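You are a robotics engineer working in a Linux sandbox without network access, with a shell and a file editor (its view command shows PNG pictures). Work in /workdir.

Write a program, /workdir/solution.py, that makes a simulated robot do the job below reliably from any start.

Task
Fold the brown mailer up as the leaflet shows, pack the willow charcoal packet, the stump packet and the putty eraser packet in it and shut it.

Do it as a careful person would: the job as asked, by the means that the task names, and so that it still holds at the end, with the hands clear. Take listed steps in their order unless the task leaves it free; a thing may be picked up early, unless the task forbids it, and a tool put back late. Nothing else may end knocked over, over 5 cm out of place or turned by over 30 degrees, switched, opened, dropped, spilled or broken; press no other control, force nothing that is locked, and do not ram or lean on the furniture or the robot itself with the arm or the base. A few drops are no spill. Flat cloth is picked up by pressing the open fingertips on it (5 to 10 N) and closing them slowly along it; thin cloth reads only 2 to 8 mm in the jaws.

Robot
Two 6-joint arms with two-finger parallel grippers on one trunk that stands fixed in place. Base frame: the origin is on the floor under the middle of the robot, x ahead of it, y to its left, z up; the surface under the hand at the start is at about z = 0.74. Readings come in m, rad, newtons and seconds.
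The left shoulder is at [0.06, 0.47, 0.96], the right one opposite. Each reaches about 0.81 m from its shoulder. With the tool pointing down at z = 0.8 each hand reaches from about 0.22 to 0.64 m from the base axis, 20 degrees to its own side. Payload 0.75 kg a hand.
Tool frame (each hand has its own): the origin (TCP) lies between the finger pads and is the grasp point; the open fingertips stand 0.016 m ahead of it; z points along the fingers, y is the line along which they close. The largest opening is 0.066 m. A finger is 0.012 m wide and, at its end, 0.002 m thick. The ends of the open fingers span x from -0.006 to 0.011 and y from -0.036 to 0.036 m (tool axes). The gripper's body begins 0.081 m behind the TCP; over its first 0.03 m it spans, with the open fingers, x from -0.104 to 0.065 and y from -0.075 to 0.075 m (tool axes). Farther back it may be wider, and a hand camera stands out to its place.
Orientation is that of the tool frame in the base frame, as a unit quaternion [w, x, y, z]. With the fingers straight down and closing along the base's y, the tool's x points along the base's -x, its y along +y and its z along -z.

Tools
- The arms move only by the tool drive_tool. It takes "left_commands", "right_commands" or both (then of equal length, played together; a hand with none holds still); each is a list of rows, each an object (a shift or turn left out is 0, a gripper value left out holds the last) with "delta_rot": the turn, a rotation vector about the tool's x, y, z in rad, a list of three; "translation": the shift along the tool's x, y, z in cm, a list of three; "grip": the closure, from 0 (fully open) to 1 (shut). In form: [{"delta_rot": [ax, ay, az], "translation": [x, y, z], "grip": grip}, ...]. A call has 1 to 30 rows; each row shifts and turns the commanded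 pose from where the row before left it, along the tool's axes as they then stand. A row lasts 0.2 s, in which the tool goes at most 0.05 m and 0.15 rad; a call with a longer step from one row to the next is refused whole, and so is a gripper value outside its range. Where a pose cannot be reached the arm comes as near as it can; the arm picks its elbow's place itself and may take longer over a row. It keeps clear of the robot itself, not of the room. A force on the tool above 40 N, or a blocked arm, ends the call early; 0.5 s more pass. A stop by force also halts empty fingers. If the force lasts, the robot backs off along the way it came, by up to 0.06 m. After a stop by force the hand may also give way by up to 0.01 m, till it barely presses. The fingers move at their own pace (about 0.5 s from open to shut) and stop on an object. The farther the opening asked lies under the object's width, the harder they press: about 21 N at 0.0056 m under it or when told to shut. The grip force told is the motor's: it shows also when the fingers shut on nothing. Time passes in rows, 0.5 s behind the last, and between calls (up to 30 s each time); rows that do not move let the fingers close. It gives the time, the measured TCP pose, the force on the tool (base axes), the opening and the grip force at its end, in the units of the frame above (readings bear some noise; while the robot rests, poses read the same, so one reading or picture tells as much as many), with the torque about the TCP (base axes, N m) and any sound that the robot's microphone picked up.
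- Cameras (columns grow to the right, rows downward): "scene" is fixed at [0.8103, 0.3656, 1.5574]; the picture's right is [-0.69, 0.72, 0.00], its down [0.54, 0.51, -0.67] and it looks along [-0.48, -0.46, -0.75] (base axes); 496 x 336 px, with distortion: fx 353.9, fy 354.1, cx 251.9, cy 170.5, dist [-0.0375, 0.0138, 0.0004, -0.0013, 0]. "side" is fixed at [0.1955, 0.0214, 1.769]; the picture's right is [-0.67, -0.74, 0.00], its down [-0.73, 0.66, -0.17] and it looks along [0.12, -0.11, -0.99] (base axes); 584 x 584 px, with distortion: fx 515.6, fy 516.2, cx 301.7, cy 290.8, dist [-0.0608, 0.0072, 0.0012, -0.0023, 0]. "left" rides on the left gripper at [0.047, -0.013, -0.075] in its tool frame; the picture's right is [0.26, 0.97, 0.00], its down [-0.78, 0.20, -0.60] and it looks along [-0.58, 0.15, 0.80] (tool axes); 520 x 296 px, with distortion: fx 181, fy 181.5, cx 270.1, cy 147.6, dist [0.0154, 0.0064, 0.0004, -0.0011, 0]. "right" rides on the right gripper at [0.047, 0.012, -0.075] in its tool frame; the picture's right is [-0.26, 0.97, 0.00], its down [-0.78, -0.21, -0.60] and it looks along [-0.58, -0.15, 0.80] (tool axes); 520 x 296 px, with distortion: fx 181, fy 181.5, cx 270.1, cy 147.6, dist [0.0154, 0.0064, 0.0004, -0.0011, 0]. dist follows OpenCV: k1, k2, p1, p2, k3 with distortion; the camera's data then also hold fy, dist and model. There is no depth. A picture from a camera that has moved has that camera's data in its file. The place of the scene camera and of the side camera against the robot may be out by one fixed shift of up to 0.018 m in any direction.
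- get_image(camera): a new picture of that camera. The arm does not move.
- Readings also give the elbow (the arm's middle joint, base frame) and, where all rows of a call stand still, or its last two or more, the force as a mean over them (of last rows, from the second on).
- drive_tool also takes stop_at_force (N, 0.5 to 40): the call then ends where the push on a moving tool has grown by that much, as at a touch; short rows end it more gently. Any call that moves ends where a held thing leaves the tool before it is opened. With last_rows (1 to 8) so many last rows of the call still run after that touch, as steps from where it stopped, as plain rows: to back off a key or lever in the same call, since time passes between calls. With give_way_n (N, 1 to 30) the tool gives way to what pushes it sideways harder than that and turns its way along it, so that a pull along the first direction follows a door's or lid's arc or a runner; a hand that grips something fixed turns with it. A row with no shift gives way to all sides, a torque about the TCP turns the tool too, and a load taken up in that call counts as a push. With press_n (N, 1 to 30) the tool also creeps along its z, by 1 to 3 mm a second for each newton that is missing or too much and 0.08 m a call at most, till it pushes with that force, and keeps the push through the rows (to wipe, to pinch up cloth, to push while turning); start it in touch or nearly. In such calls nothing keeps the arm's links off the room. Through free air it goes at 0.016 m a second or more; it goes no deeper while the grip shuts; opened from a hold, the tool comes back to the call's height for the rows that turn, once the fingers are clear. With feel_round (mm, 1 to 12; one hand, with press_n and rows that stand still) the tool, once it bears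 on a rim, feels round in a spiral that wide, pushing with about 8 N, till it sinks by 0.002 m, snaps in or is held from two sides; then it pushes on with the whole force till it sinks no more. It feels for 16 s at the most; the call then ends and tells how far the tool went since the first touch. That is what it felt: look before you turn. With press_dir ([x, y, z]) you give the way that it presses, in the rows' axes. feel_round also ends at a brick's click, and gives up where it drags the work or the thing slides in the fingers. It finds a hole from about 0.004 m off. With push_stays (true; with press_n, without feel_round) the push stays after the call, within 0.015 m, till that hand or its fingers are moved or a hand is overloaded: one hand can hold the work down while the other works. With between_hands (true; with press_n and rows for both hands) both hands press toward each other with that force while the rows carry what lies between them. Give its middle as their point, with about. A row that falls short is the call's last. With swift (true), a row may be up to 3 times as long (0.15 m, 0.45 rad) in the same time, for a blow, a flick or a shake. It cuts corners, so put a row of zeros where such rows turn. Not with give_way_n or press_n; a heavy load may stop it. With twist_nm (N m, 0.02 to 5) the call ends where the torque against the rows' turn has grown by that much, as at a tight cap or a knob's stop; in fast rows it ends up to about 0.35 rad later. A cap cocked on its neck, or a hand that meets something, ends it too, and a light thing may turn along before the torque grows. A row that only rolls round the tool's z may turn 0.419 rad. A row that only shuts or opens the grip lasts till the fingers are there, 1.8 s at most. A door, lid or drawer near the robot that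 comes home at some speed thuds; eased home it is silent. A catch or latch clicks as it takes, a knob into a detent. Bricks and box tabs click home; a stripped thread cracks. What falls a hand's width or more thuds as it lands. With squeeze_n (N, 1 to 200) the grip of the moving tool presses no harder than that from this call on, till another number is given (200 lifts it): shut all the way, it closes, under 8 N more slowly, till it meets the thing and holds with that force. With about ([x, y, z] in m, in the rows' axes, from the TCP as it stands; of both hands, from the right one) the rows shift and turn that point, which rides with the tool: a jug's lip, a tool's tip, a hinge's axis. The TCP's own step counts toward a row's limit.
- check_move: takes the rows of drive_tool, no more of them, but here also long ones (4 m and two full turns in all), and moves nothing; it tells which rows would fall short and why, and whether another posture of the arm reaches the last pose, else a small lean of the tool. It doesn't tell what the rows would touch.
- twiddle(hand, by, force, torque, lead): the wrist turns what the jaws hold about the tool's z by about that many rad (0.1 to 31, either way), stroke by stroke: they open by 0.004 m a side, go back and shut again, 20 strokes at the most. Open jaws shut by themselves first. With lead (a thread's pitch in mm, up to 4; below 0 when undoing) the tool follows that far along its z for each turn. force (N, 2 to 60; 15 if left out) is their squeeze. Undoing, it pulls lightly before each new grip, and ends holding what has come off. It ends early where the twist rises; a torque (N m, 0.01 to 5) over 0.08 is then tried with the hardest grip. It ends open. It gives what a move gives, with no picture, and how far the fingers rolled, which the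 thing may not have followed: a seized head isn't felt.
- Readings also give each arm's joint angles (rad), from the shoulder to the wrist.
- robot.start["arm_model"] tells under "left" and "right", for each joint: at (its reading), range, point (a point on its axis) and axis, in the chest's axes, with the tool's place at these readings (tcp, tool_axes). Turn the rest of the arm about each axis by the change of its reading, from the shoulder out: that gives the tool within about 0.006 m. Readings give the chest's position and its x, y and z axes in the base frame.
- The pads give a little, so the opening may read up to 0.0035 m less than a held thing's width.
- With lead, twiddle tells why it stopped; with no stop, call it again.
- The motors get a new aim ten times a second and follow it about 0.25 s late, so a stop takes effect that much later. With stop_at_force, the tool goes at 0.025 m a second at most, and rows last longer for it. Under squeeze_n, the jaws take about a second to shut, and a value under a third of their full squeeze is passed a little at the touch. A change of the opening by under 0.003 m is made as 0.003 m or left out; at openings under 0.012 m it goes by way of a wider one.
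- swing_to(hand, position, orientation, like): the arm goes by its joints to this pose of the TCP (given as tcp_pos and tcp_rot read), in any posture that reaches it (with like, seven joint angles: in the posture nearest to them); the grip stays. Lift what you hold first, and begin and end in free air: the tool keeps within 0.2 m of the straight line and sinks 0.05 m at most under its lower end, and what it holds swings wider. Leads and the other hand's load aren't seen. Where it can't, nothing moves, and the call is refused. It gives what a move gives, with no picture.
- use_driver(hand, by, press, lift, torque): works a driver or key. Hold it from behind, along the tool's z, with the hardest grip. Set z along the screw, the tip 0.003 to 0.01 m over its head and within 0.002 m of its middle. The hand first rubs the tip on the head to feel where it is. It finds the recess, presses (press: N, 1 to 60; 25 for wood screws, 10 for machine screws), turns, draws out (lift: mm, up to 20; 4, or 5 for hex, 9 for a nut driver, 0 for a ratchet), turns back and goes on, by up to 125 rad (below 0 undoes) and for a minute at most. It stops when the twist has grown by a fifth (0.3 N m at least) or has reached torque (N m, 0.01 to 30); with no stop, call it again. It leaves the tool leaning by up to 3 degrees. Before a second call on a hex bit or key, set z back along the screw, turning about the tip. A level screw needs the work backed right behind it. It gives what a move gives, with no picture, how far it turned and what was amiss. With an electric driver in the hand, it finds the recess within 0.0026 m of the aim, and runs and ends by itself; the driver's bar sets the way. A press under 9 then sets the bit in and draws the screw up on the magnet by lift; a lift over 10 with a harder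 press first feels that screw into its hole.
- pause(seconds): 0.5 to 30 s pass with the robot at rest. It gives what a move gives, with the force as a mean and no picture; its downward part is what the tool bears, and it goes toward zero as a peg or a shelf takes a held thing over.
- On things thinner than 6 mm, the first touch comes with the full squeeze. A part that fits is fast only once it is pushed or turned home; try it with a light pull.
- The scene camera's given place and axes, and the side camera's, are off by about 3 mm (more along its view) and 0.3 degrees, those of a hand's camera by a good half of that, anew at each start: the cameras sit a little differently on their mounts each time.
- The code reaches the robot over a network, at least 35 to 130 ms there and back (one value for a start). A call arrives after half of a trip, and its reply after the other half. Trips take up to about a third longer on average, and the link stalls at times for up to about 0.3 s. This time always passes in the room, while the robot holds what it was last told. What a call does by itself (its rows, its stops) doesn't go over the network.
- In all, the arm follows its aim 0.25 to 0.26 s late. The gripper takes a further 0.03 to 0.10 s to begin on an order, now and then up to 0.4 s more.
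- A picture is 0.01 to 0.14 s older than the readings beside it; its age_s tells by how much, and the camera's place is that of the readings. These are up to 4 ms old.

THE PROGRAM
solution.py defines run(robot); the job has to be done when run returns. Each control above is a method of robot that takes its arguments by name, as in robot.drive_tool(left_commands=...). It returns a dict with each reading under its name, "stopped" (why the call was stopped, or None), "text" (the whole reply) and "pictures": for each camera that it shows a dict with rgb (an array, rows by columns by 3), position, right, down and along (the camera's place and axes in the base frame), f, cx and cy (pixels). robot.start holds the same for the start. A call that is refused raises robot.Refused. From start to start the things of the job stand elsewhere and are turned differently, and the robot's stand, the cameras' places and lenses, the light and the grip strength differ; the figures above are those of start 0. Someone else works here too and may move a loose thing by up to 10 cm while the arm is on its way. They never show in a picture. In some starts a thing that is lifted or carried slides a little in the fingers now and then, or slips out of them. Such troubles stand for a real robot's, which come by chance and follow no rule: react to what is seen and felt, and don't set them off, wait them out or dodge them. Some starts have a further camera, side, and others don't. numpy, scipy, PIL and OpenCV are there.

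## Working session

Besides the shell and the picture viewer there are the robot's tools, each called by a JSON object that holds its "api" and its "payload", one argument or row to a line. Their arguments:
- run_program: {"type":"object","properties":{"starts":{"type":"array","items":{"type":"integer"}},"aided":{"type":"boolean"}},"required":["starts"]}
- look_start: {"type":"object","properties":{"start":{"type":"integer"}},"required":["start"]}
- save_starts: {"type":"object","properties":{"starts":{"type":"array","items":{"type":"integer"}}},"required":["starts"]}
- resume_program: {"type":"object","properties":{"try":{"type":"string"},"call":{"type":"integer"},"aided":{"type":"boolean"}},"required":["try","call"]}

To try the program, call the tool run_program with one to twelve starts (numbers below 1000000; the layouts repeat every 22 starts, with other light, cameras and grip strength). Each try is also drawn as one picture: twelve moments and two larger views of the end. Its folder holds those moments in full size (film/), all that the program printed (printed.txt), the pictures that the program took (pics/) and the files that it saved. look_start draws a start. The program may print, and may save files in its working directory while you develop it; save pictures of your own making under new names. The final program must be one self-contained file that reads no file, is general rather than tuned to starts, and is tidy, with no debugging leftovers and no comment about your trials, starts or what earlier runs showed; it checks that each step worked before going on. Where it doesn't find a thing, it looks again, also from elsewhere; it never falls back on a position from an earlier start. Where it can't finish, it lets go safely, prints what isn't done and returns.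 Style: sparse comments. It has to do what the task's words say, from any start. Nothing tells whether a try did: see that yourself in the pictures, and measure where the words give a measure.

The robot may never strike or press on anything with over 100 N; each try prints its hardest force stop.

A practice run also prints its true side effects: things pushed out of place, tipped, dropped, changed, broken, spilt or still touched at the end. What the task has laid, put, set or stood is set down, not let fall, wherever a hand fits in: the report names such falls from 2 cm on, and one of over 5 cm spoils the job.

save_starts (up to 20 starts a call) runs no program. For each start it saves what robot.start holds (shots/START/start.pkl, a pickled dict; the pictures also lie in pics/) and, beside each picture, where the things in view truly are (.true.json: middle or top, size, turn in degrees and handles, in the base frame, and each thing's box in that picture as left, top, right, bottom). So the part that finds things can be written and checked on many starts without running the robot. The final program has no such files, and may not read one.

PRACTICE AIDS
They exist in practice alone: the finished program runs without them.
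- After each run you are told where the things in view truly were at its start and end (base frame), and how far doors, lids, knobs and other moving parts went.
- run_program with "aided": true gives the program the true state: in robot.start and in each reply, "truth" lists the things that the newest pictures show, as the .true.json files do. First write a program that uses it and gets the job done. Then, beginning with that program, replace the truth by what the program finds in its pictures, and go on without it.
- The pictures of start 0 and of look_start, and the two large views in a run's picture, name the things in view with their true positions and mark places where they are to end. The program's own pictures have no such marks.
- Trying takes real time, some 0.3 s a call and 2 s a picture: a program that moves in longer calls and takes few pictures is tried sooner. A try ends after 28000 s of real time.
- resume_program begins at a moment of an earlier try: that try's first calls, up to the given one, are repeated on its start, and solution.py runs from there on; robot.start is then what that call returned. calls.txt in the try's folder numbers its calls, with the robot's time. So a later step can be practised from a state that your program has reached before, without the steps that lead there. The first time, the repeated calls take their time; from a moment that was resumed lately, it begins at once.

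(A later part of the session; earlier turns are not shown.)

```bash
cd /workdir; ls; wc -l src/*.py dev/*.py; cat solution.py
```

```text
dev
old
pics
runs
shots
solution.py
src
start0
v
   268 src/core.py
   445 src/job.py
   122 src/model.py
   121 src/plan.py
   250 src/see.py
   386 src/steps.py
    36 dev/blank.py
    35 dev/blocks.py
    14 dev/cal1.py
    24 dev/cal2.py
    26 dev/cal3.py
    27 dev/cam.py
    96 dev/dry.py
     4 dev/edit.py
    32 dev/feas.py
   136 dev/harness.py
    29 dev/kin.py
   127 dev/lib.py
    14 dev/mont.py
    31 dev/opt.py
    39 dev/pinch.py
     7 dev/plans.py
    17 dev/relook.py
    40 dev/search.py
    18 dev/servo1.py
    20 dev/servo2.py
    36 dev/study.py
     7 dev/truth.py
    11 dev/views.py
    13 dev/vis.py
  2431 total
import sys; sys.path.insert(0,'/workdir/dev')
from harness import *
@guarded
def run(robot):
    parts(begin(robot))
```

```bash
cd /workdir; cat src/core.py src/model.py
```

```text
from contextlib import suppress
from functools import partial

import cv2
import numpy as np
from scipy.ndimage import gaussian_filter, map_coordinates
from scipy.optimize import least_squares, minimize
from scipy.spatial import ConvexHull, cKDTree
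from scipy.spatial.transform import Rotation

# Lengths are in mm, angles in degrees, except joint angles (rad).
TABLE = 740.0
UP = np.array([0.0, 0.0, 1.0])
OPEN = 66.0
FINGERTIP = np.array([4.0, 0.0, 16.0])
UPPER_ARM, ELBOW_SKEW, FOREARM, HAND = 305.85, 0.19595, 300.0, 199.7
FLANGE = np.array([[0.0, 0, 1], [0, 1, 0], [-1, 0, 0]])


class Trouble(Exception):
    pass


def turn(vector):
    return Rotation.from_rotvec(vector).as_matrix()


def turn_of(matrix):
    return Rotation.from_matrix(matrix).as_rotvec()


def spin(axis, angle):
    c, s, i, j = np.cos(angle), np.sin(angle), (axis + 1) % 3, (axis + 2) % 3
    R = np.zeros(np.shape(angle) + (3, 3))
    R[..., axis, axis], R[..., i, i], R[..., j, j], R[..., j, i], R[..., i, j] = 1, c, c, s, -s
    return R


rx, ry, rz = (partial(spin, axis) for axis in range(3))


def cos(degrees):
    return np.cos(np.radians(degrees))


def sin(degrees):
    return np.sin(np.radians(degrees))


def wrap(degrees, period=360):
    return (degrees + period / 2) % period - period / 2


def length(vectors):
    return np.linalg.norm(vectors, axis=-1)


def apply(R, vectors):
    return (R @ vectors[..., None])[..., 0]


def grid(*axes):
    return np.stack(np.meshgrid(*axes, indexing="ij"), -1).reshape(-1, len(axes))


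def block(*spans, step=25):
    return grid(*[np.linspace(a, b, 2 + int((b - a) / step)) for a, b in spans])


def cuboid(size, place, level):
    """The corners of a block at place (x, y, yaw) that lies level mm over the table."""
    return grid(*np.outer(size, [-0.5, 0.5])) @ rz(-np.radians(place[2])) + [place[0], place[1], TABLE + level + size[2] / 2]


def lean(azimuth, tilt, roll=0, skew=0):
    """Fingers tilted from straight down toward azimuth, and by skew to its left; roll 0 has the camera below."""
    azimuth, tilt, roll, skew = np.radians([azimuth, tilt, roll, skew])
    return rz(azimuth) @ ry(-tilt) @ rx(skew) @ np.diag([-1.0, 1, -1]) @ rz(roll)


def toward(R, way):
    """The unit vector along the jaws' line that points most nearly along way."""
    return R[:, 1] * np.sign(R[:, 1] @ way)


def fingers(opening):
    """Points on the two fingers, in the tool's axes from the point between the fingertips."""
    sections = ((0, -7, 7, 0, 2), (25, -14, 14, 2, 14), (50, -21, 20, 3, 28), (75, -28, 27, 5, 30))
    return [np.array([(x, s * (opening / 2 + y), -back) for back, x0, x1, y0, y1 in sections
                      for x in (x0, x1) for y in (y0, y1)]) for s in (1, -1)]


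class Arm:
    """One arm, with its calibration. A pose is the point between the fingertips and the tool's orientation."""

    def __init__(self, robot, name):
        self.robot, self.name, self.other = robot, name, None
        self.side = s = 1 if name == "left" else -1
        self.shoulder = np.array([60.0, 470.0 * s, 960.0])
        self.body = [block((-39, 21), (-75, 75), (-130, -97)), block((-36, 28), (-36, 36), (-230, -130), step=40),
                     block((-114, -59), (-25, 25), (-165, -100)), block((26, 61), (-13 * s - 18, -13 * s + 18), (-118, -88))]
        self.offsets, self.shift, self.mount = np.zeros(6), np.zeros(3), np.zeros(6)
        self.opening, self.holds, self.raised, self.clicks = OPEN, None, 0, 0
        self.heading, self.pressing, self.load, self.greys = np.zeros(6), False, np.zeros((0, 3)), []
        self.read(robot.start)
        self.sync()

    def read(self, reply):
        j, s = reply[self.name + "_joint angles"], -self.side
        self.q = np.array([s * j[0], j[1], j[3], s * j[4], j[5], s * j[6]])
        self.rounding = 1000 * np.array(reply[self.name + "_tcp_pos"]) - self.forward(self.q)[0]
        self.width = 1000 * reply[self.name + "_gripper_width"]

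    def call(self, control, **arguments):
        try:
            reply = getattr(self.robot, control)(**arguments)
        except self.robot.Refused as refusal:
            raise Trouble(f"{control} was refused: {refusal}")
        if "left_tcp_pos" in reply:
            self.read(reply)
            self.other.read(reply)
        self.clicks += "click" in reply["text"]
        return reply

    def sync(self):
        self.q_aim, self.bias = self.q.copy(), np.zeros(6)
        self.q_sent = self.q + self.lag(self.q)

    def anchor(self):
        """After a move through free air: takes up what is left between the hand and its aim."""
        self.q_aim, self.bias = self.q.copy(), self.q_sent - self.q - self.lag(self.q)

    def links(self, q):
        """The elbow, the wrist and the tool's orientation."""
        q = np.asarray(q).T
        upper = rz(q[0]) @ ry(q[1])
        fore = upper @ ry(q[2] - np.pi / 2)
        elbow = self.shoulder + upper @ ry(ELBOW_SKEW)[:, 2] * UPPER_ARM
        return elbow, elbow + fore[..., 0] * FOREARM, fore @ rx(q[3]) @ ry(q[4]) @ rx(q[5]) @ FLANGE

    def hand(self, opening):
        return np.vstack([*self.body, *fingers(opening), self.load])

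    def cloud(self, q, opening):
        """Points on the hand and along the forearm, and how far the arm stands out round each."""
        (p, R), (elbow, wrist, _), hand = self.pose(q), self.links(q + self.offsets), self.hand(opening)
        forearm = np.linspace(elbow, wrist, 7, axis=-2) + self.shift
        points = np.concatenate([hand @ np.swapaxes(R, -1, -2) + p[..., None, :], forearm], -2)
        return points, np.r_[np.zeros(len(hand)), np.full(7, 38)]

    def forward(self, q):
        _, wrist, R = self.links(q)
        return wrist + R[..., 2] * HAND, R

    def pose(self, q):
        p, R = self.forward(q + self.offsets)
        return p + self.shift + R @ FINGERTIP, R

    def now(self):
        p, R = self.pose(self.q)
        return p + self.rounding, R

    def aim(self):
        return self.pose(self.q_aim)

    def solve(self, p, R):
        """The joints for these poses, and how far they are inside the arm's limits."""
        w = p - self.shift - R @ (FINGERTIP + UP * HAND) - self.shoulder
        span = length(w)
        d = np.clip(span, 10, 605)
        q0 = np.arctan2(w[..., 1], w[..., 0])
        q1 = np.arccos(w[..., 2] / span) - ELBOW_SKEW - np.arccos((UPPER_ARM ** 2 + d * d - FOREARM ** 2) / (2 * UPPER_ARM * d))
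        q2 = np.pi + ELBOW_SKEW - np.arccos((UPPER_ARM ** 2 + FOREARM ** 2 - d * d) / (2 * UPPER_ARM * FOREARM))
        M = ry(np.pi / 2 - q1 - q2) @ rz(-q0) @ R @ FLANGE.T
        q = np.stack([q0, q1, q2, np.arctan2(M[..., 1, 0], -M[..., 2, 0]), np.arccos(np.clip(M[..., 0, 0], -1, 1)),
                      np.arctan2(M[..., 0, 1], M[..., 0, 2])], -1) - self.offsets
        a = np.degrees(np.moveaxis(q, -1, 0))
        return q, np.min([599 - span, (span - 160) / 2, 3 * (69.3 - a[1]), 174 - abs(a[3]), a[4] - 7, 125 - a[4], 174 - abs(a[5])], 0)

    def joints(self, p, R):
        q, slack = self.solve(p, R)
        if slack < 0:
            raise Trouble(f"the {self.name} arm cannot reach {np.round(p)}")
        return q

    def softness(self, p):
        """By how far the hand has to aim into the table at p to press with about 5 N."""
        return (length((p - self.shoulder)[:2]) / 240) ** 2

    def lag(self, q):
        """What friction and sag take from each joint, by the way it last went."""
        elbow, wrist = UPPER_ARM * np.sin(q[1] + ELBOW_SKEW) / 1000, FOREARM * np.sin(q[1] + q[2]) / 1000
        rising = np.array([2, 0.5 - 31 * elbow, 11 - 52 * wrist, 4.5, 2.6, 1])
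        falling = np.array([-2, -14.5 - 93 * elbow, 3 - 80 * wrist, -4.5, -7.3, -1])
        return (rising + falling + self.heading * (rising - falling)) / 2000

    def rows(self, q, opening):
        """The rows that bring the joints to q: one, or two where one would be too long."""
        self.heading = np.clip(self.heading + (q - self.q_aim) / 0.001, -1, 1)
        if self.pressing:
            self.heading[1] = 1
        start, self.q_aim, self.q_sent = self.q_sent, q, q + self.lag(q) + self.bias
        for count in (2, 3):
            p, R = self.forward(np.linspace(start, self.q_sent, count))
            back = np.swapaxes(R[:-1], 1, 2)
            shifts, turns = apply(back, np.diff(p, axis=0)), turn_of(back @ R[1:])
            if length(shifts).max() < 49 and length(turns).max() < 0.148:
                break
        rows = [{"translation": (shift / 10).tolist(), "delta_rot": twist.tolist()} for shift, twist in zip(shifts, turns)]
        if opening != self.opening:
            self.opening = opening
            rows[0]["grip"] = float(np.clip(1 - opening / OPEN, 0, 1))
        return rows

    def drive(self, joints, opening=None, **options):
        ahead = list(zip(joints, np.broadcast_to(self.opening if opening is None else opening, len(joints))))
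        while ahead:
            rows = []
            while ahead and len(rows) < 29:
                rows += self.rows(*ahead.pop(0))
            reply = self.call("drive_tool", **{self.name + "_commands": rows}, **options)
            (p, R), (p_aim, R_aim) = self.now(), self.aim()
            if reply["stopped"] or length(p - p_aim) > 25 or length(turn_of(R.T @ R_aim)) > 0.15:
                self.sync()
                raise Trouble(f"the {self.name} arm was held up: {reply['stopped']}")

    def play(self, poses, opening=None, **options):
        """One row for each pose."""
        joints = [self.joints(*pose) for pose in poses]
        if np.abs(np.diff([self.q_aim] + joints, axis=0)).max() > 0.7:
            raise Trouble(f"the {self.name} wrist would have to flip")
        self.drive(joints, opening, **options)

    def move(self, *way, step=25.0, opening=None, **options):
        """Straight lines through the poses of way, at step mm a row."""
        (p0, R0), poses = self.aim(), []
        for p, R in way:
            twist = turn_of(R0.T @ R)
            n = int(max(1, np.ceil(length(p - p0) / step - 1e-3), np.ceil(length(twist) / 0.11)))
            poses += [(p0 + (p - p0) * k / n, R0 @ turn(twist * k / n)) for k in range(1, n + 1)]
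            p0, R0 = p, R
        self.play(poses, opening, **options)

    def arc(self, way):
        """The rows that lead through the poses of way by the joints."""
        q0, joints = self.q_aim, []
        for pose in way:
            q = self.joints(*pose)
            p, R = self.forward(np.linspace(q0, q, 21))
            pace = max(length(np.diff(p, axis=0)).max() / 36, length(turn_of(np.swapaxes(R[:-1], 1, 2) @ R[1:])).max() / 0.125)
            joints += list(np.linspace(q0, q, 1 + int(np.ceil(max(20 * pace, np.abs(q - q0).max() / 0.25, 1))))[1:])
            q0 = q
        return np.array(joints)

    def jaws(self, opening, squeeze=200, rows=3):
        self.drive([self.q_aim] * rows, opening, squeeze_n=squeeze)

    def settle(self, within=1.5, tries=2):
        """Takes out what friction has left between the hand and its aim."""
        q_aim = self.q_aim
        for _ in range(tries):
            if length(self.now()[0] - self.pose(q_aim)[0]) > within:
                self.anchor()
                self.drive([q_aim] * 2)

    def wait(self, seconds):
        for _ in range(int(np.ceil(seconds / 30))):
            self.call("pause", seconds=seconds / np.ceil(seconds / 30))
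from core import *

# The blank, flat: u runs from the front wall to the lid, v to the left. Each panel has its
# parent, a point on its crease, the way in which it leaves that crease, and its outline.
CARD = 2.8


def both_halves(half):
    return half + [(u, -v) for u, v in half[::-1]]


def side_panels(name, s):
    ear = [(55, 85), (55, 133), (96, 133), (110.5, 110), (111, 85)]
    wing = [(118, 77.1), (118, 82), (125, 98), (137, 113), (150, 125), (162, 131.7), (187.7, 131.7), (207.5, 77.1)]
    return {f"{name} {panel}": (parent, (0, s * outline[0][1]), (0, s), [(u, s * v) for u, v in outline])
            for panel, parent, outline in (
                ("front ear", "front", [(-u, v) for u, v in ear]),
                ("back ear", "back", ear),
                ("wing", "lid", wing),
                ("outer", "base", [(-53, 88.3), (-53, 151.25), (53, 151.25), (53, 88.3)]),
                ("top", name + " outer", [(-51, 151.25), (-51, 158.1), (51, 158.1), (51, 151.25)]),
                ("inner", name + " top", [(-49, 158.1), (-46.5, 220), (46.5, 220), (49, 158.1)]))}


PANELS = {
    "base": (None, (0, 0), (1, 0), both_halves([(-51.5, 88.3), (51.5, 88.3)])),
    "front": ("base", (-51.5, 0), (-1, 0), both_halves([(-115, 85), (-51.5, 85)])),
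    "back": ("base", (51.5, 0), (1, 0), both_halves([(51.5, 85), (114.5, 85)])),
    "lid": ("back", (114.5, 0), (1, 0), both_halves([(114.5, 77.1), (214.3, 77.1)])),
    "tuck": ("lid", (214.3, 0), (1, 0), both_halves([(214.3, 72.3), (252, 72.3), (262, 69.6), (269, 62.3), (272, 52)])),
    **side_panels("left", 1), **side_panels("right", -1),
}
SWING = {"front": (0, 100), "back": (0, 100), "ear": (-18, 110), "outer": (0, 100), "inner": (0, 140), "lid": (-60, 100), "wing": (0, 120)}
CORNER = np.array([118, 226])


def chart_blank():
    """Which panel covers each mm of the blank; and points along all edges, with panel and outward normal."""
    chart, edges = np.full((394, 453), -1, np.int32), []
    for i, (_, _, _, outline) in enumerate(PANELS.values()):
        outline = np.array(outline, np.float32)
        cv2.fillPoly(chart, [np.int32(np.round(outline + CORNER)[:, ::-1])], i)
        sense = np.sign(cv2.contourArea(outline, True))
        for a, b in zip(outline, np.roll(outline, -1, 0)):
            n, along = int(length(b - a) / 5), (b - a) / length(b - a)
            edges += [(i, *(a + (b - a) * (k + 0.5) / n), 0, sense * along[1], -sense * along[0], 0) for k in range(n)]
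    edges = np.array(edges)
    return chart, edges[:, 0].astype(int), edges[:, 1:4], edges[:, 4:]


CHART, EDGE_PANEL, EDGE_POINT, EDGE_NORMAL = chart_blank()


class Mailer:
    """Where the blank's base lies and how far each crease is folded."""

    def __init__(self, x, y, yaw, angles=None):
        self.x, self.y, self.yaw = self.place = np.array([x, y, yaw], float)
        self.angles = dict.fromkeys(PANELS, 0.0) if angles is None else dict(angles)
        self.axes = rz(np.radians(yaw))

    def folded(self, angles):
        return Mailer(*self.place, {**self.angles, **angles})

    def moved(self, place):
        return Mailer(*place, self.angles)

    def at(self, u, v, z=0.0):
        return np.array([self.x, self.y, TABLE]) + self.axes @ [u, v, z]

    def local(self, p):
        return (p - self.at(0, 0)) @ self.axes

    def middle(self, panel):
        return self.on(panel, *np.mean(PANELS[panel][3], axis=0))

    def lean(self, azimuth, tilt, roll=0, skew=0, side=1):
        return self.axes @ lean(side * azimuth, tilt, side * roll, side * skew)

    def frame(self, panel, known=None):
        """(R, t): the panel's point (u, v) of the flat blank, h over its middle plane, is at R (u, v, h) + t."""
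        parent, pivot, out, _ = PANELS[panel]
        if parent is None:
            return self.axes, self.at(0, 0, CARD / 2)
        R, t = known[parent] if known else self.frame(parent)
        angle, pivot = np.radians(self.angles[panel]), np.array([*pivot, 0.0])
        fold = ry(-angle * out[0]) if out[0] else rx(angle * out[1])
        return R @ fold, t + R @ (pivot - fold @ pivot)

    def frames(self):
        known = {}
        for panel in PANELS:
            known[panel] = self.frame(panel, known)
        return [np.array(part) for part in zip(*known.values())]

    def on(self, panel, u, v, h=0.0):
        R, t = self.frame(panel)
        return R @ [u, v, h] + t

    def edges(self):
        R, t = self.frames()
        return apply(R[EDGE_PANEL], EDGE_POINT) + t[EDGE_PANEL]

    def surface(self, step):
        cells = grid(*[np.arange(step // 2, n, step) for n in CHART.shape])
        panel = CHART[tuple(cells.T)]
        (R, t), cells, panel = self.frames(), cells[panel >= 0], panel[panel >= 0]
        return apply(R[panel][..., :2], cells - CORNER) + t[panel]

    def hit(self, origin, rays):
        """The panel that each ray meets first (-1 for none), and how far along."""
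        R, t = self.frames()
        start, way = (origin - t)[:, None] @ R, rays @ R
        depth = -start[..., 2] / np.where(way[..., 2] == 0, 1e-9, way[..., 2])
        cell = np.clip(start[..., :2] + depth[..., None] * way[..., :2] + CORNER + 0.5, 0, np.array(CHART.shape) - 1).astype(int)
        depth[(CHART[cell[..., 0], cell[..., 1]] != np.arange(len(R))[:, None]) | (depth <= 0)] = 1e6
        return np.where(depth.min(0) < 1e6, depth.argmin(0), -1), depth.min(0)


def spring_back(fold):
    """The angle at which a crease stays after a fold."""
    return max(0.0, 0.535 * (fold - 10.5))
```

```bash
cd /workdir; cat src/see.py src/plan.py
```

```text
from model import *


def sample(image, pixels, outside=0.0):
    return map_coordinates(image, [pixels[..., 1], pixels[..., 0]], order=1, cval=outside)


class View:
    """A wrist camera's picture, without distortion and with both hands marked."""

    def __init__(self, arm, picture):
        self.arm, self.q = arm, arm.q.copy()
        self.focal = np.array([picture["f"], picture.get("fy", picture["f"])], float)
        self.centre = np.array([picture["cx"], picture["cy"]], float)
        K = np.array([[self.focal[0], 0, self.centre[0]], [0, self.focal[1], self.centre[1]], [0, 0, 1]])
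        rgb, lens = np.asarray(picture["rgb"], np.float32), np.array(picture.get("dist", np.zeros(5)), float)
        rgb, framed = cv2.undistort(rgb, K, lens), cv2.undistort(np.ones_like(rgb[..., 0]), K, lens)
        self.colour = np.log(gaussian_filter(rgb, (0.7, 0.7, 0)) + 10)
        self.warmth, self.light = self.colour[..., 0] - self.colour[..., 2], self.colour.mean(2)
        p, R = arm.forward(self.q)
        axes = Rotation.from_matrix(np.array([picture["right"], picture["down"], picture["along"]]).T).as_matrix()
        self.mount = (1000 * np.array(picture["position"]) - p) @ R, R.T @ axes
        self.free = self.without_hands(np.uint8(framed > 0.99))
        plain = (self.free > 0) & (self.warmth < np.percentile(self.warmth[self.free > 0], 45))
        arm.greys.append(np.median((self.colour - self.light[..., None])[plain], axis=0))
        self.tint = np.moveaxis(self.colour - np.median(arm.greys, axis=0), 2, 0)
        self.card = np.clip((self.tint[0] - self.tint[2] - 0.19) / 0.07, -1, 1) * self.free
        self.spots = 4 * np.argwhere(self.free[::4, ::4])[:, ::-1]

    def camera(self, nudge=np.zeros(6)):
        arm = self.arm
        p, R = arm.forward(self.q + arm.offsets)
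        R_camera = R @ self.mount[1] @ turn(np.radians(arm.mount[3:] + nudge[3:]))
        return p + arm.shift + R @ (self.mount[0] + arm.mount[:3]) + nudge[:3], R_camera

    def project(self, points, camera=None):
        p, R = camera or self.camera()
        x = (points - p) @ R
        return x[..., :2] / np.maximum(x[..., 2:], 1) * self.focal + self.centre

    def rays(self, pixels, camera):
        return np.c_[(pixels - self.centre) / self.focal, np.ones(len(pixels))] @ camera[1].T

    def without_hands(self, free):
        camera, other = self.camera(), self.arm.other
        for arm, parts in ((self.arm, fingers(self.arm.width)), (other, fingers(other.width) + other.body)):
            p, R = arm.now()
            for part in parts:
                points = part @ R.T + p
                points = points[(points - camera[0]) @ camera[1][:, 2] > 12]
                if len(points) > 2:
                    cv2.fillConvexPoly(free, cv2.convexHull(np.int32(self.project(points, camera))), 0)
        return cv2.erode(free, np.ones((5, 5)), borderValue=0).astype(np.float32)

    def likeness(self, colour):
        """From -1 where a pixel surely has another colour to 1 where it has this one."""
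        red, green, blue = self.tint
        bright = np.percentile(self.light[self.free > 0], 75)
        maps = {"yellow": (2 * green - red - blue - 0.33) / 0.1, "blue": (blue - red - 0.3) / 0.2,
                "black": np.minimum((bright - 0.5 - self.light) / 0.15, (0.25 - abs(red - blue)) / 0.1)}
        image = np.max([*maps.values(), (red - blue - 0.15) / 0.07], 0) if colour == "wood" else maps[colour]
        return cv2.morphologyEx(np.float32(np.clip(image, -1, 1)), cv2.MORPH_CLOSE, np.ones((7, 7))) * self.free

    def heights(self, box):
        """For each pixel, how high over the table it meets the mailer; negative where it doesn't."""
        camera, (rows, columns) = self.camera(), self.free.shape
        rays = self.rays(grid(np.arange(0.5, rows, 2), np.arange(0.5, columns, 2))[:, ::-1], camera)
        panel, depth = box.hit(camera[0], rays)
        heights = np.where(panel < 0, -10, camera[0][2] + depth * rays[:, 2] - TABLE).reshape(rows // 2, -1)
        return cv2.dilate(cv2.resize(heights, (columns, rows), interpolation=cv2.INTER_NEAREST), np.ones((3, 3)))


def search(views, maps, points, weights, places):
    """The place (x, y, yaw) at which a pattern of points best agrees with the maps, and its score."""
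    scores = np.zeros(len(places))
    for i in range(0, len(places), 2000):
        some = places[i:i + 2000]
        world = points @ rz(-np.radians(some[:, 2])) + np.c_[some[:, :2], np.full(len(some), TABLE)][:, None]
        for view, image in zip(views, maps):
            pixels = np.clip(view.project(world) + 0.5, 0, np.array(image.shape[::-1]) - 1).astype(int)
            scores[i:i + 2000] += image[pixels[..., 1], pixels[..., 0]] @ weights
    return places[scores.argmax()], scores.max()


def around(place, reach, step, turn_reach, turn_step):
    shifts = np.arange(-reach, reach + step / 2, step)
    return place + grid(shifts, shifts, np.arange(-turn_reach, turn_reach + turn_step / 2, turn_step))


def find_box(views, box, reach, turn_reach):
    points, maps = box.local(box.surface(18)), [view.card for view in views]
    place = search(views, maps, points, np.ones(len(points)), around(box.place, reach, 14, turn_reach, 6))[0]
    return box.moved(search(views, maps, points, np.ones(len(points)), around(place, 12, 4, 6, 2))[0])


class Outline:
    """The mailer's edges that a view should show."""

    def __init__(self, view, box, camera):
        self.view = view
        R, t = box.frames()
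        faces, R = R[:, :, 2], R[EDGE_PANEL]
        points, outward, face = apply(R, EDGE_POINT) + t[EDGE_PANEL], apply(R, EDGE_NORMAL), R[:, :, 2]
        pixels = view.project(points, camera)
        along = view.project(points + np.cross(face, outward), camera) - pixels
        normals = along[:, ::-1] * [1, -1] / np.maximum(length(along), 1e-6)[:, None]

        def across(way):
            return np.sign(((view.project(points + way, camera) - pixels) * normals).sum(1))[:, None]

        normals = normals * across(outward)
        inside = box.hit(camera[0], view.rays(pixels - 2 * normals, camera))[0]
        beyond, depth = box.hit(camera[0], view.rays(pixels + 3 * normals, camera))
        flush = (abs((faces[beyond] * face).sum(1)) > cos(25)) & (abs(depth - (points - camera[0]) @ camera[1][:, 2]) < 10)
        shown = (inside == EDGE_PANEL) & ((beyond < 0) | ~flush) & (sample(view.free, pixels) > 0.99)
        self.panel, self.local = EDGE_PANEL[shown], (EDGE_POINT + across(face) * UP * CARD / 2)[shown]
        self.normals, self.outer, self.span = normals[shown], beyond[shown] < 0, length(along[shown])
        self.pixels = view.project(self.points(box), camera)

    def points(self, box):
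        R, t = box.frames()
        return apply(R[self.panel], self.local) + t[self.panel]

    def match(self, reach):
        """For each edge point, how far along its normal the picture has an edge, and how clear that is (0 to 1)."""
        steps = np.arange(-reach - 1.5, reach + 1.6, 0.5)
        line = self.pixels[:, None] + steps[:, None] * self.normals[:, None]
        warmth, light, free = (sample(image, line) for image in (self.view.warmth, self.view.light, self.view.free))
        contrast = np.where(self.outer[:, None], (warmth[:, :-4] - warmth[:, 4:]) / 0.16, abs(light[:, :-4] - light[:, 4:]) / 0.25)
        contrast *= free[:, :-4] * free[:, 4:] > 0.99
        steps, i = steps[2:-2], np.arange(len(line))
        peaks = (contrast[:, 1:-1] >= contrast[:, :-2]) & (contrast[:, 1:-1] > contrast[:, 2:])
        k = 1 + (peaks * np.minimum(contrast[:, 1:-1], 1.5) * np.exp(-0.5 * (steps[1:-1] / reach) ** 2)).argmax(1)
        before, at, after = contrast[i, k - 1], contrast[i, k], contrast[i, k + 1]
        fine = np.clip((after - before) / (4 * at - 2 * before - 2 * after + 1e-9), -0.5, 0.5)
        return steps[k] + fine / 2, peaks[i, k - 1] * np.clip(2 * at - 0.6, 0, 1)


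def fit(views, box, spread, place=(8, 8, 4), nudge=(0.4, 0.08), reaches=(12, 8, 5, 3, 2.5)):
    """Fits the mailer to the edges in the views. The numbers tell how far off the angles, the place and each camera may be."""
    names = list(spread)
    sigma = np.r_[place, list(spread.values()), np.tile(np.repeat(nudge, 3), len(views))]
    x, n = np.zeros(len(sigma)), 3 + len(names)

    def state(x):
        angles = {name: box.angles[name] + change for name, change in zip(names, x[3:])}
        return box.moved(box.place + x[:3]).folded(angles), [v.camera(d) for v, d in zip(views, x[n:].reshape(-1, 6))]

    def drawn(x):
        model, cameras = state(x)
        return np.concatenate([(o.view.project(o.points(model), c) * o.normals).sum(1) for o, c in zip(outlines, cameras)])

    for reach in reaches:
        model, cameras = state(x)
        outlines = [Outline(view, model, camera) for view, camera in zip(views, cameras)]
        matches = [outline.match(reach) for outline in outlines]
        offsets, clear = np.concatenate(matches, axis=1)
        trust = clear * np.concatenate([np.where(o.outer, 1, 0.4) * np.minimum(o.span / 0.6, 1) for o in outlines])
        here = drawn(x)
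        J = np.array([(drawn(x + step) - here) / 0.05 for step in 0.05 * np.eye(len(x))]).T
        change = np.zeros(len(x))
        for scale in (reach / 2, reach / 3, reach / 4, reach / 4):
            weights = trust / (1 + ((J @ change - offsets) / scale) ** 2) / max(1, reach / 3) ** 2
            H = J.T @ (J * weights[:, None]) + np.diag(sigma ** -2.0)
            change = np.linalg.solve(H, J.T @ (weights * offsets) - x / sigma ** 2)
        x = x + change
    good = (abs(J @ change - offsets) < 1.2) & (clear > 0)
    outer = np.concatenate([o.outer for o in outlines])
    for outline, (offsets, clear) in zip(outlines, matches):
        outline.seen, outline.clear = outline.pixels + offsets[:, None] * outline.normals, clear
    model = state(x)[0]
    model.agreement = good[outer].sum() / (outer.sum() + 20)
    model.doubt = dict(zip(names, np.sqrt(np.diag(np.linalg.inv(H)))[3:]))
    return model, outlines


def calibrate(arms, outlines, box):
    """Fits joint offsets, shoulder shifts, camera mounts and the place of the flat blank to all its outlines so far."""
    sigma = np.r_[np.radians([1.5, 1, 1, 4, 4, 4]), 10, 10, 4, 1.6, 1.6, 1.6, 0.16, 0.16, 0.16]
    points = [box.local(outline.points(box)) for outline in outlines]

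    def errors(x):
        for arm, values in zip(arms, x[3:].reshape(2, -1) * sigma):
            arm.offsets, arm.shift, arm.mount = np.split(values, [6, 9])
        model = box.moved(x[:3])
        return [((o.view.project(p @ model.axes.T + model.at(0, 0)) - o.seen) * o.normals).sum(1)[o.clear > 0.5]
                for o, p in zip(outlines, points)]

    def cost(x):
        e = np.concatenate(errors(x))
        return np.r_[e / (1 + (e / 0.7) ** 2) ** 0.25, x[3:]]

    x = np.concatenate([box.place] + [np.r_[arm.offsets, arm.shift, arm.mount] / sigma for arm in arms])
    x = least_squares(cost, x, method="lm", max_nfev=12 * len(x)).x
    return box.moved(x[:3]), max(np.median(abs(e)) for e in errors(x))


def evidence(views, box):
    """How well this state of the mailer explains the brown areas and the edges in the views."""
    score = 0
    for view in views:
        camera = view.camera()
        covered = box.hit(camera[0], view.rays(view.spots, camera))[0] >= 0
        outline = Outline(view, box, camera)
        offsets, clear = outline.match(3)
        score += 2 * view.card[view.spots[covered, 1], view.spots[covered, 0]].sum()
        score += 5 * outline.span @ (clear * np.exp(-(offsets / 2.5) ** 2) - 0.35)
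    return score


def locate(views, box, loose, reach):
    """The mailer within reach of box as the views show it; the loose creases may be at any angle."""
    spread = {name: 6 if name in loose else 3 for name, angle in box.angles.items() if name in loose or abs(angle) > 3}
    found = []
    for start in (box, find_box(views, box, reach, 6 * np.ceil(reach / 20))):
        model = fit(views, start, spread)[0]
        for name in loose:
            options = [model.folded({name: angle}) for angle in range(*SWING[name.split()[-1]], 6)]
            model = max([model] + options, key=lambda m: evidence(views, m) - 0.3 * abs(m.angles[name] - box.angles[name]))
        angles = {name: model.angles[name] for name in loose}
        found.append(fit(views, box.moved(model.place).folded(angles), spread, reaches=(8, 5, 3, 2.5))[0])
    return max(found, key=partial(evidence, views))


def find_block(view, likeness, size, level, spans):
    """The place within spans of a block with that size, colour and level, and how well the picture agrees (up to 1)."""
    xs, ys = (np.arange(low, high, 4.0) for low, high in spans)
    above = sample(likeness, view.project(grid(xs, ys, [TABLE + level + size[2] / 2]))).reshape(len(xs), -1)
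    steps = 4 * np.arange(-1 - length(size) // 8, 2 + length(size) // 8)
    peaks = []
    for yaw in range(0, 180, 10):
        beyond = (abs(grid(steps, steps, [0]) @ rz(np.radians(yaw))) - np.divide(size, 2))[:, :2].max(1).reshape(len(steps), -1)
        inside, band = beyond < 0, abs(beyond - 8) < 6
        scores = cv2.filter2D(above, -1, inside / inside.sum() - 0.5 * band / band.sum(), borderType=cv2.BORDER_CONSTANT)
        i, j = np.unravel_index(scores.argmax(), scores.shape)
        peaks.append((scores.max(), xs[i], ys[j], yaw))
    start = np.array(max(peaks)[1:])

    def silhouette(place):
        hull = ConvexHull(view.project(cuboid(size, place, level)))
        return (pixels @ hull.equations[:, :2].T + hull.equations[:, 2]).max(1), hull.volume

    pixels = np.argwhere(likeness != 0)[:, ::-1]
    pixels = pixels[silhouette(start)[0] < 14]
    values = likeness[pixels[:, 1], pixels[:, 0]]
    place = minimize(lambda place: -np.clip(0.5 - silhouette(place)[0], 0, 1) @ values, start, method="Nelder-Mead",
                     options={"initial_simplex": start + 4 * np.eye(4, 3), "xatol": 0.2, "fatol": 1, "maxfev": 90}).x
    beyond, area = silhouette(place)
    band = values[abs(beyond - 4) < 2] > 0
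    return place, values[beyond < 0].sum() / area - band.sum() / (1 + len(band))
from steps import *


def outside(gaps):
    return length(np.maximum(gaps, 0)) + np.minimum(gaps.max(-1), 0)


def placed(points, places):
    """Points about the origin, turned and shifted to each of the places."""
    return points @ rz(-np.radians(places[:, 2])) + (places * [1, 1, 0])[:, None]


def thinned(points, cell=12):
    return points[np.unique(np.round(points / cell), axis=0, return_index=True)[1]]


class Room:
    """What the hands and the card have to keep off: the robot's platform, the leaflet, the board with its packets."""

    def __init__(self):
        self.near, self.far, self.board = 190.0, 648.0, None

    def measure(self, blank):
        x = blank.edges()[:, 0]
        self.near, self.far = x.min(), max(self.far, x.min() + 450, x.max() + 25)

    def gap(self, points):
        x, z = points[..., 0], points[..., 2]
        gap = np.minimum(outside(np.stack([x - 185, z - 833], -1)), self.far + 0.68 * np.maximum(z - TABLE - 28, 0) - x)
        if self.board is None:
            return gap
        local = abs((points - [*self.board[:2], TABLE]) @ rz(np.radians(self.board[2])))
        return np.min([gap, outside(local - [70, 130, 18]), outside(local - [58, 105, 34])], 0)


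class Ghost:
    """Stands in for an arm while steps are rehearsed, and notes its poses."""

    def __init__(self, arm, box):
        self.arm, self.name, self.side, self.width, self.softness = arm, arm.name, arm.side, 50.0, arm.softness
        self.opening, self.holds, self.raised, self.load = arm.opening, arm.holds, arm.raised, arm.load
        self.poses, self.openings, self.legs = [], [], []
        if arm.holds:
            p, R = arm.aim()
            self.move((box.local(p) + UP * TABLE, box.axes.T @ R))

    def play(self, poses, opening=None, **_):
        self.openings += list(np.broadcast_to(self.opening if opening is None else opening, len(poses)))
        self.poses += poses
        self.opening = self.openings[-1]

    def move(self, *way, opening=None, **_):
        self.play(list(way), opening)

    def jaws(self, opening, **_):
        self.opening = opening

    def aim(self):
        return self.poses[-1]

    def solve(self, *_):
        return None, 0

    def rest(self, *_):
        pass

    now, anchor, settle, wait = aim, rest, rest, rest

    def slack(self, places):
        p, R = map(np.array, zip(*self.poses))
        q, slack = self.arm.solve(placed(p, places), rz(np.radians(places[:, 2]))[:, None] @ R)
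        jumps = abs(np.diff(q, axis=1, prepend=q[:, :1])).max(2)
        jumps[:, self.legs] = 0
        return np.where(jumps.max(1) > 2.5, -50, slack.min(1))

    def sweep(self):
        return np.vstack([self.arm.hand(w) @ R.T + p for (p, R), w in zip(self.poses, self.openings)])


class Rehearsal(Steps):
    """Goes through steps with the mailer at the origin and without moving, to tell where there is room for them."""

    def __init__(self, job, script):
        self.left, self.right = Ghost(job.left, job.box), Ghost(job.right, job.box)
        self.left.other, self.right.other = self.right, self.left
        self.room, self.box = job.room, job.box.moved((0, 0, 0))
        self.edges = thinned(self.box.edges())
        self.card = self.edges[(self.edges[:, 2] < TABLE + 50) | (self.edges[:, 0] > 150)]
        self.rests = np.array([(-51, -88, 0), (-51, 88, 0) if self.box.angles["front"] > 60 else (-96, 133, 0)])
        for step, *arguments in script:
            step(self, *[getattr(self, a.name) if isinstance(a, Arm) else a for a in arguments])

    def travel(self, arm, pose, opening=None):
        arm.legs.append(len(arm.poses))
        arm.move(pose, opening=opening)

    def clasp(self, arm, panel):
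        arm.holds, arm.raised = panel, 0

    def margins(self, places, card=np.zeros((0, 3))):
        ghosts = [ghost for ghost in (self.left, self.right) if ghost.poses]
        margins = np.min([ghost.slack(places) for ghost in ghosts], 0)
        hands = thinned(np.vstack([ghost.sweep() for ghost in ghosts]))
        points = np.vstack([hands[(hands[:, 2] < 870) | (hands[:, 0] > 180)], card])
        for i in np.nonzero(margins > -5)[0]:
            margins[i] = min(margins[i], self.room.gap(placed(points, places[i:i + 1])).min())
        return margins

    def best_place(self, start, home, avoid=None):
        """A place near home that has room for the steps, keeps the card off the points to avoid and can be reached from start."""
        places = np.vstack([start, grid(np.arange(320, 461, 14.0), np.arange(40, 311, 18), np.arange(-35, 22, 7))])
        margins = np.minimum(self.margins(places, self.card), placed(self.rests, places)[..., 0].min(1) - self.room.near + 20)
        if avoid is not None:
            gaps = cKDTree(avoid).query(placed(self.edges, places), distance_upper_bound=45)[0]
            margins = np.minimum(margins, gaps.min(1) - 20)
        worth = np.minimum(margins, 15) - length((places - home) * [1, 1, 4]) / 16
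        worth[0] += 3
        for i in np.argsort(-worth):
            gaps = self.room.gap(placed(self.card, np.linspace(start, places[i], 9))).min(1)
            if gaps.min() >= min(gaps[0], gaps[-1], 12) - 2:
                return places[i], margins[i]
```

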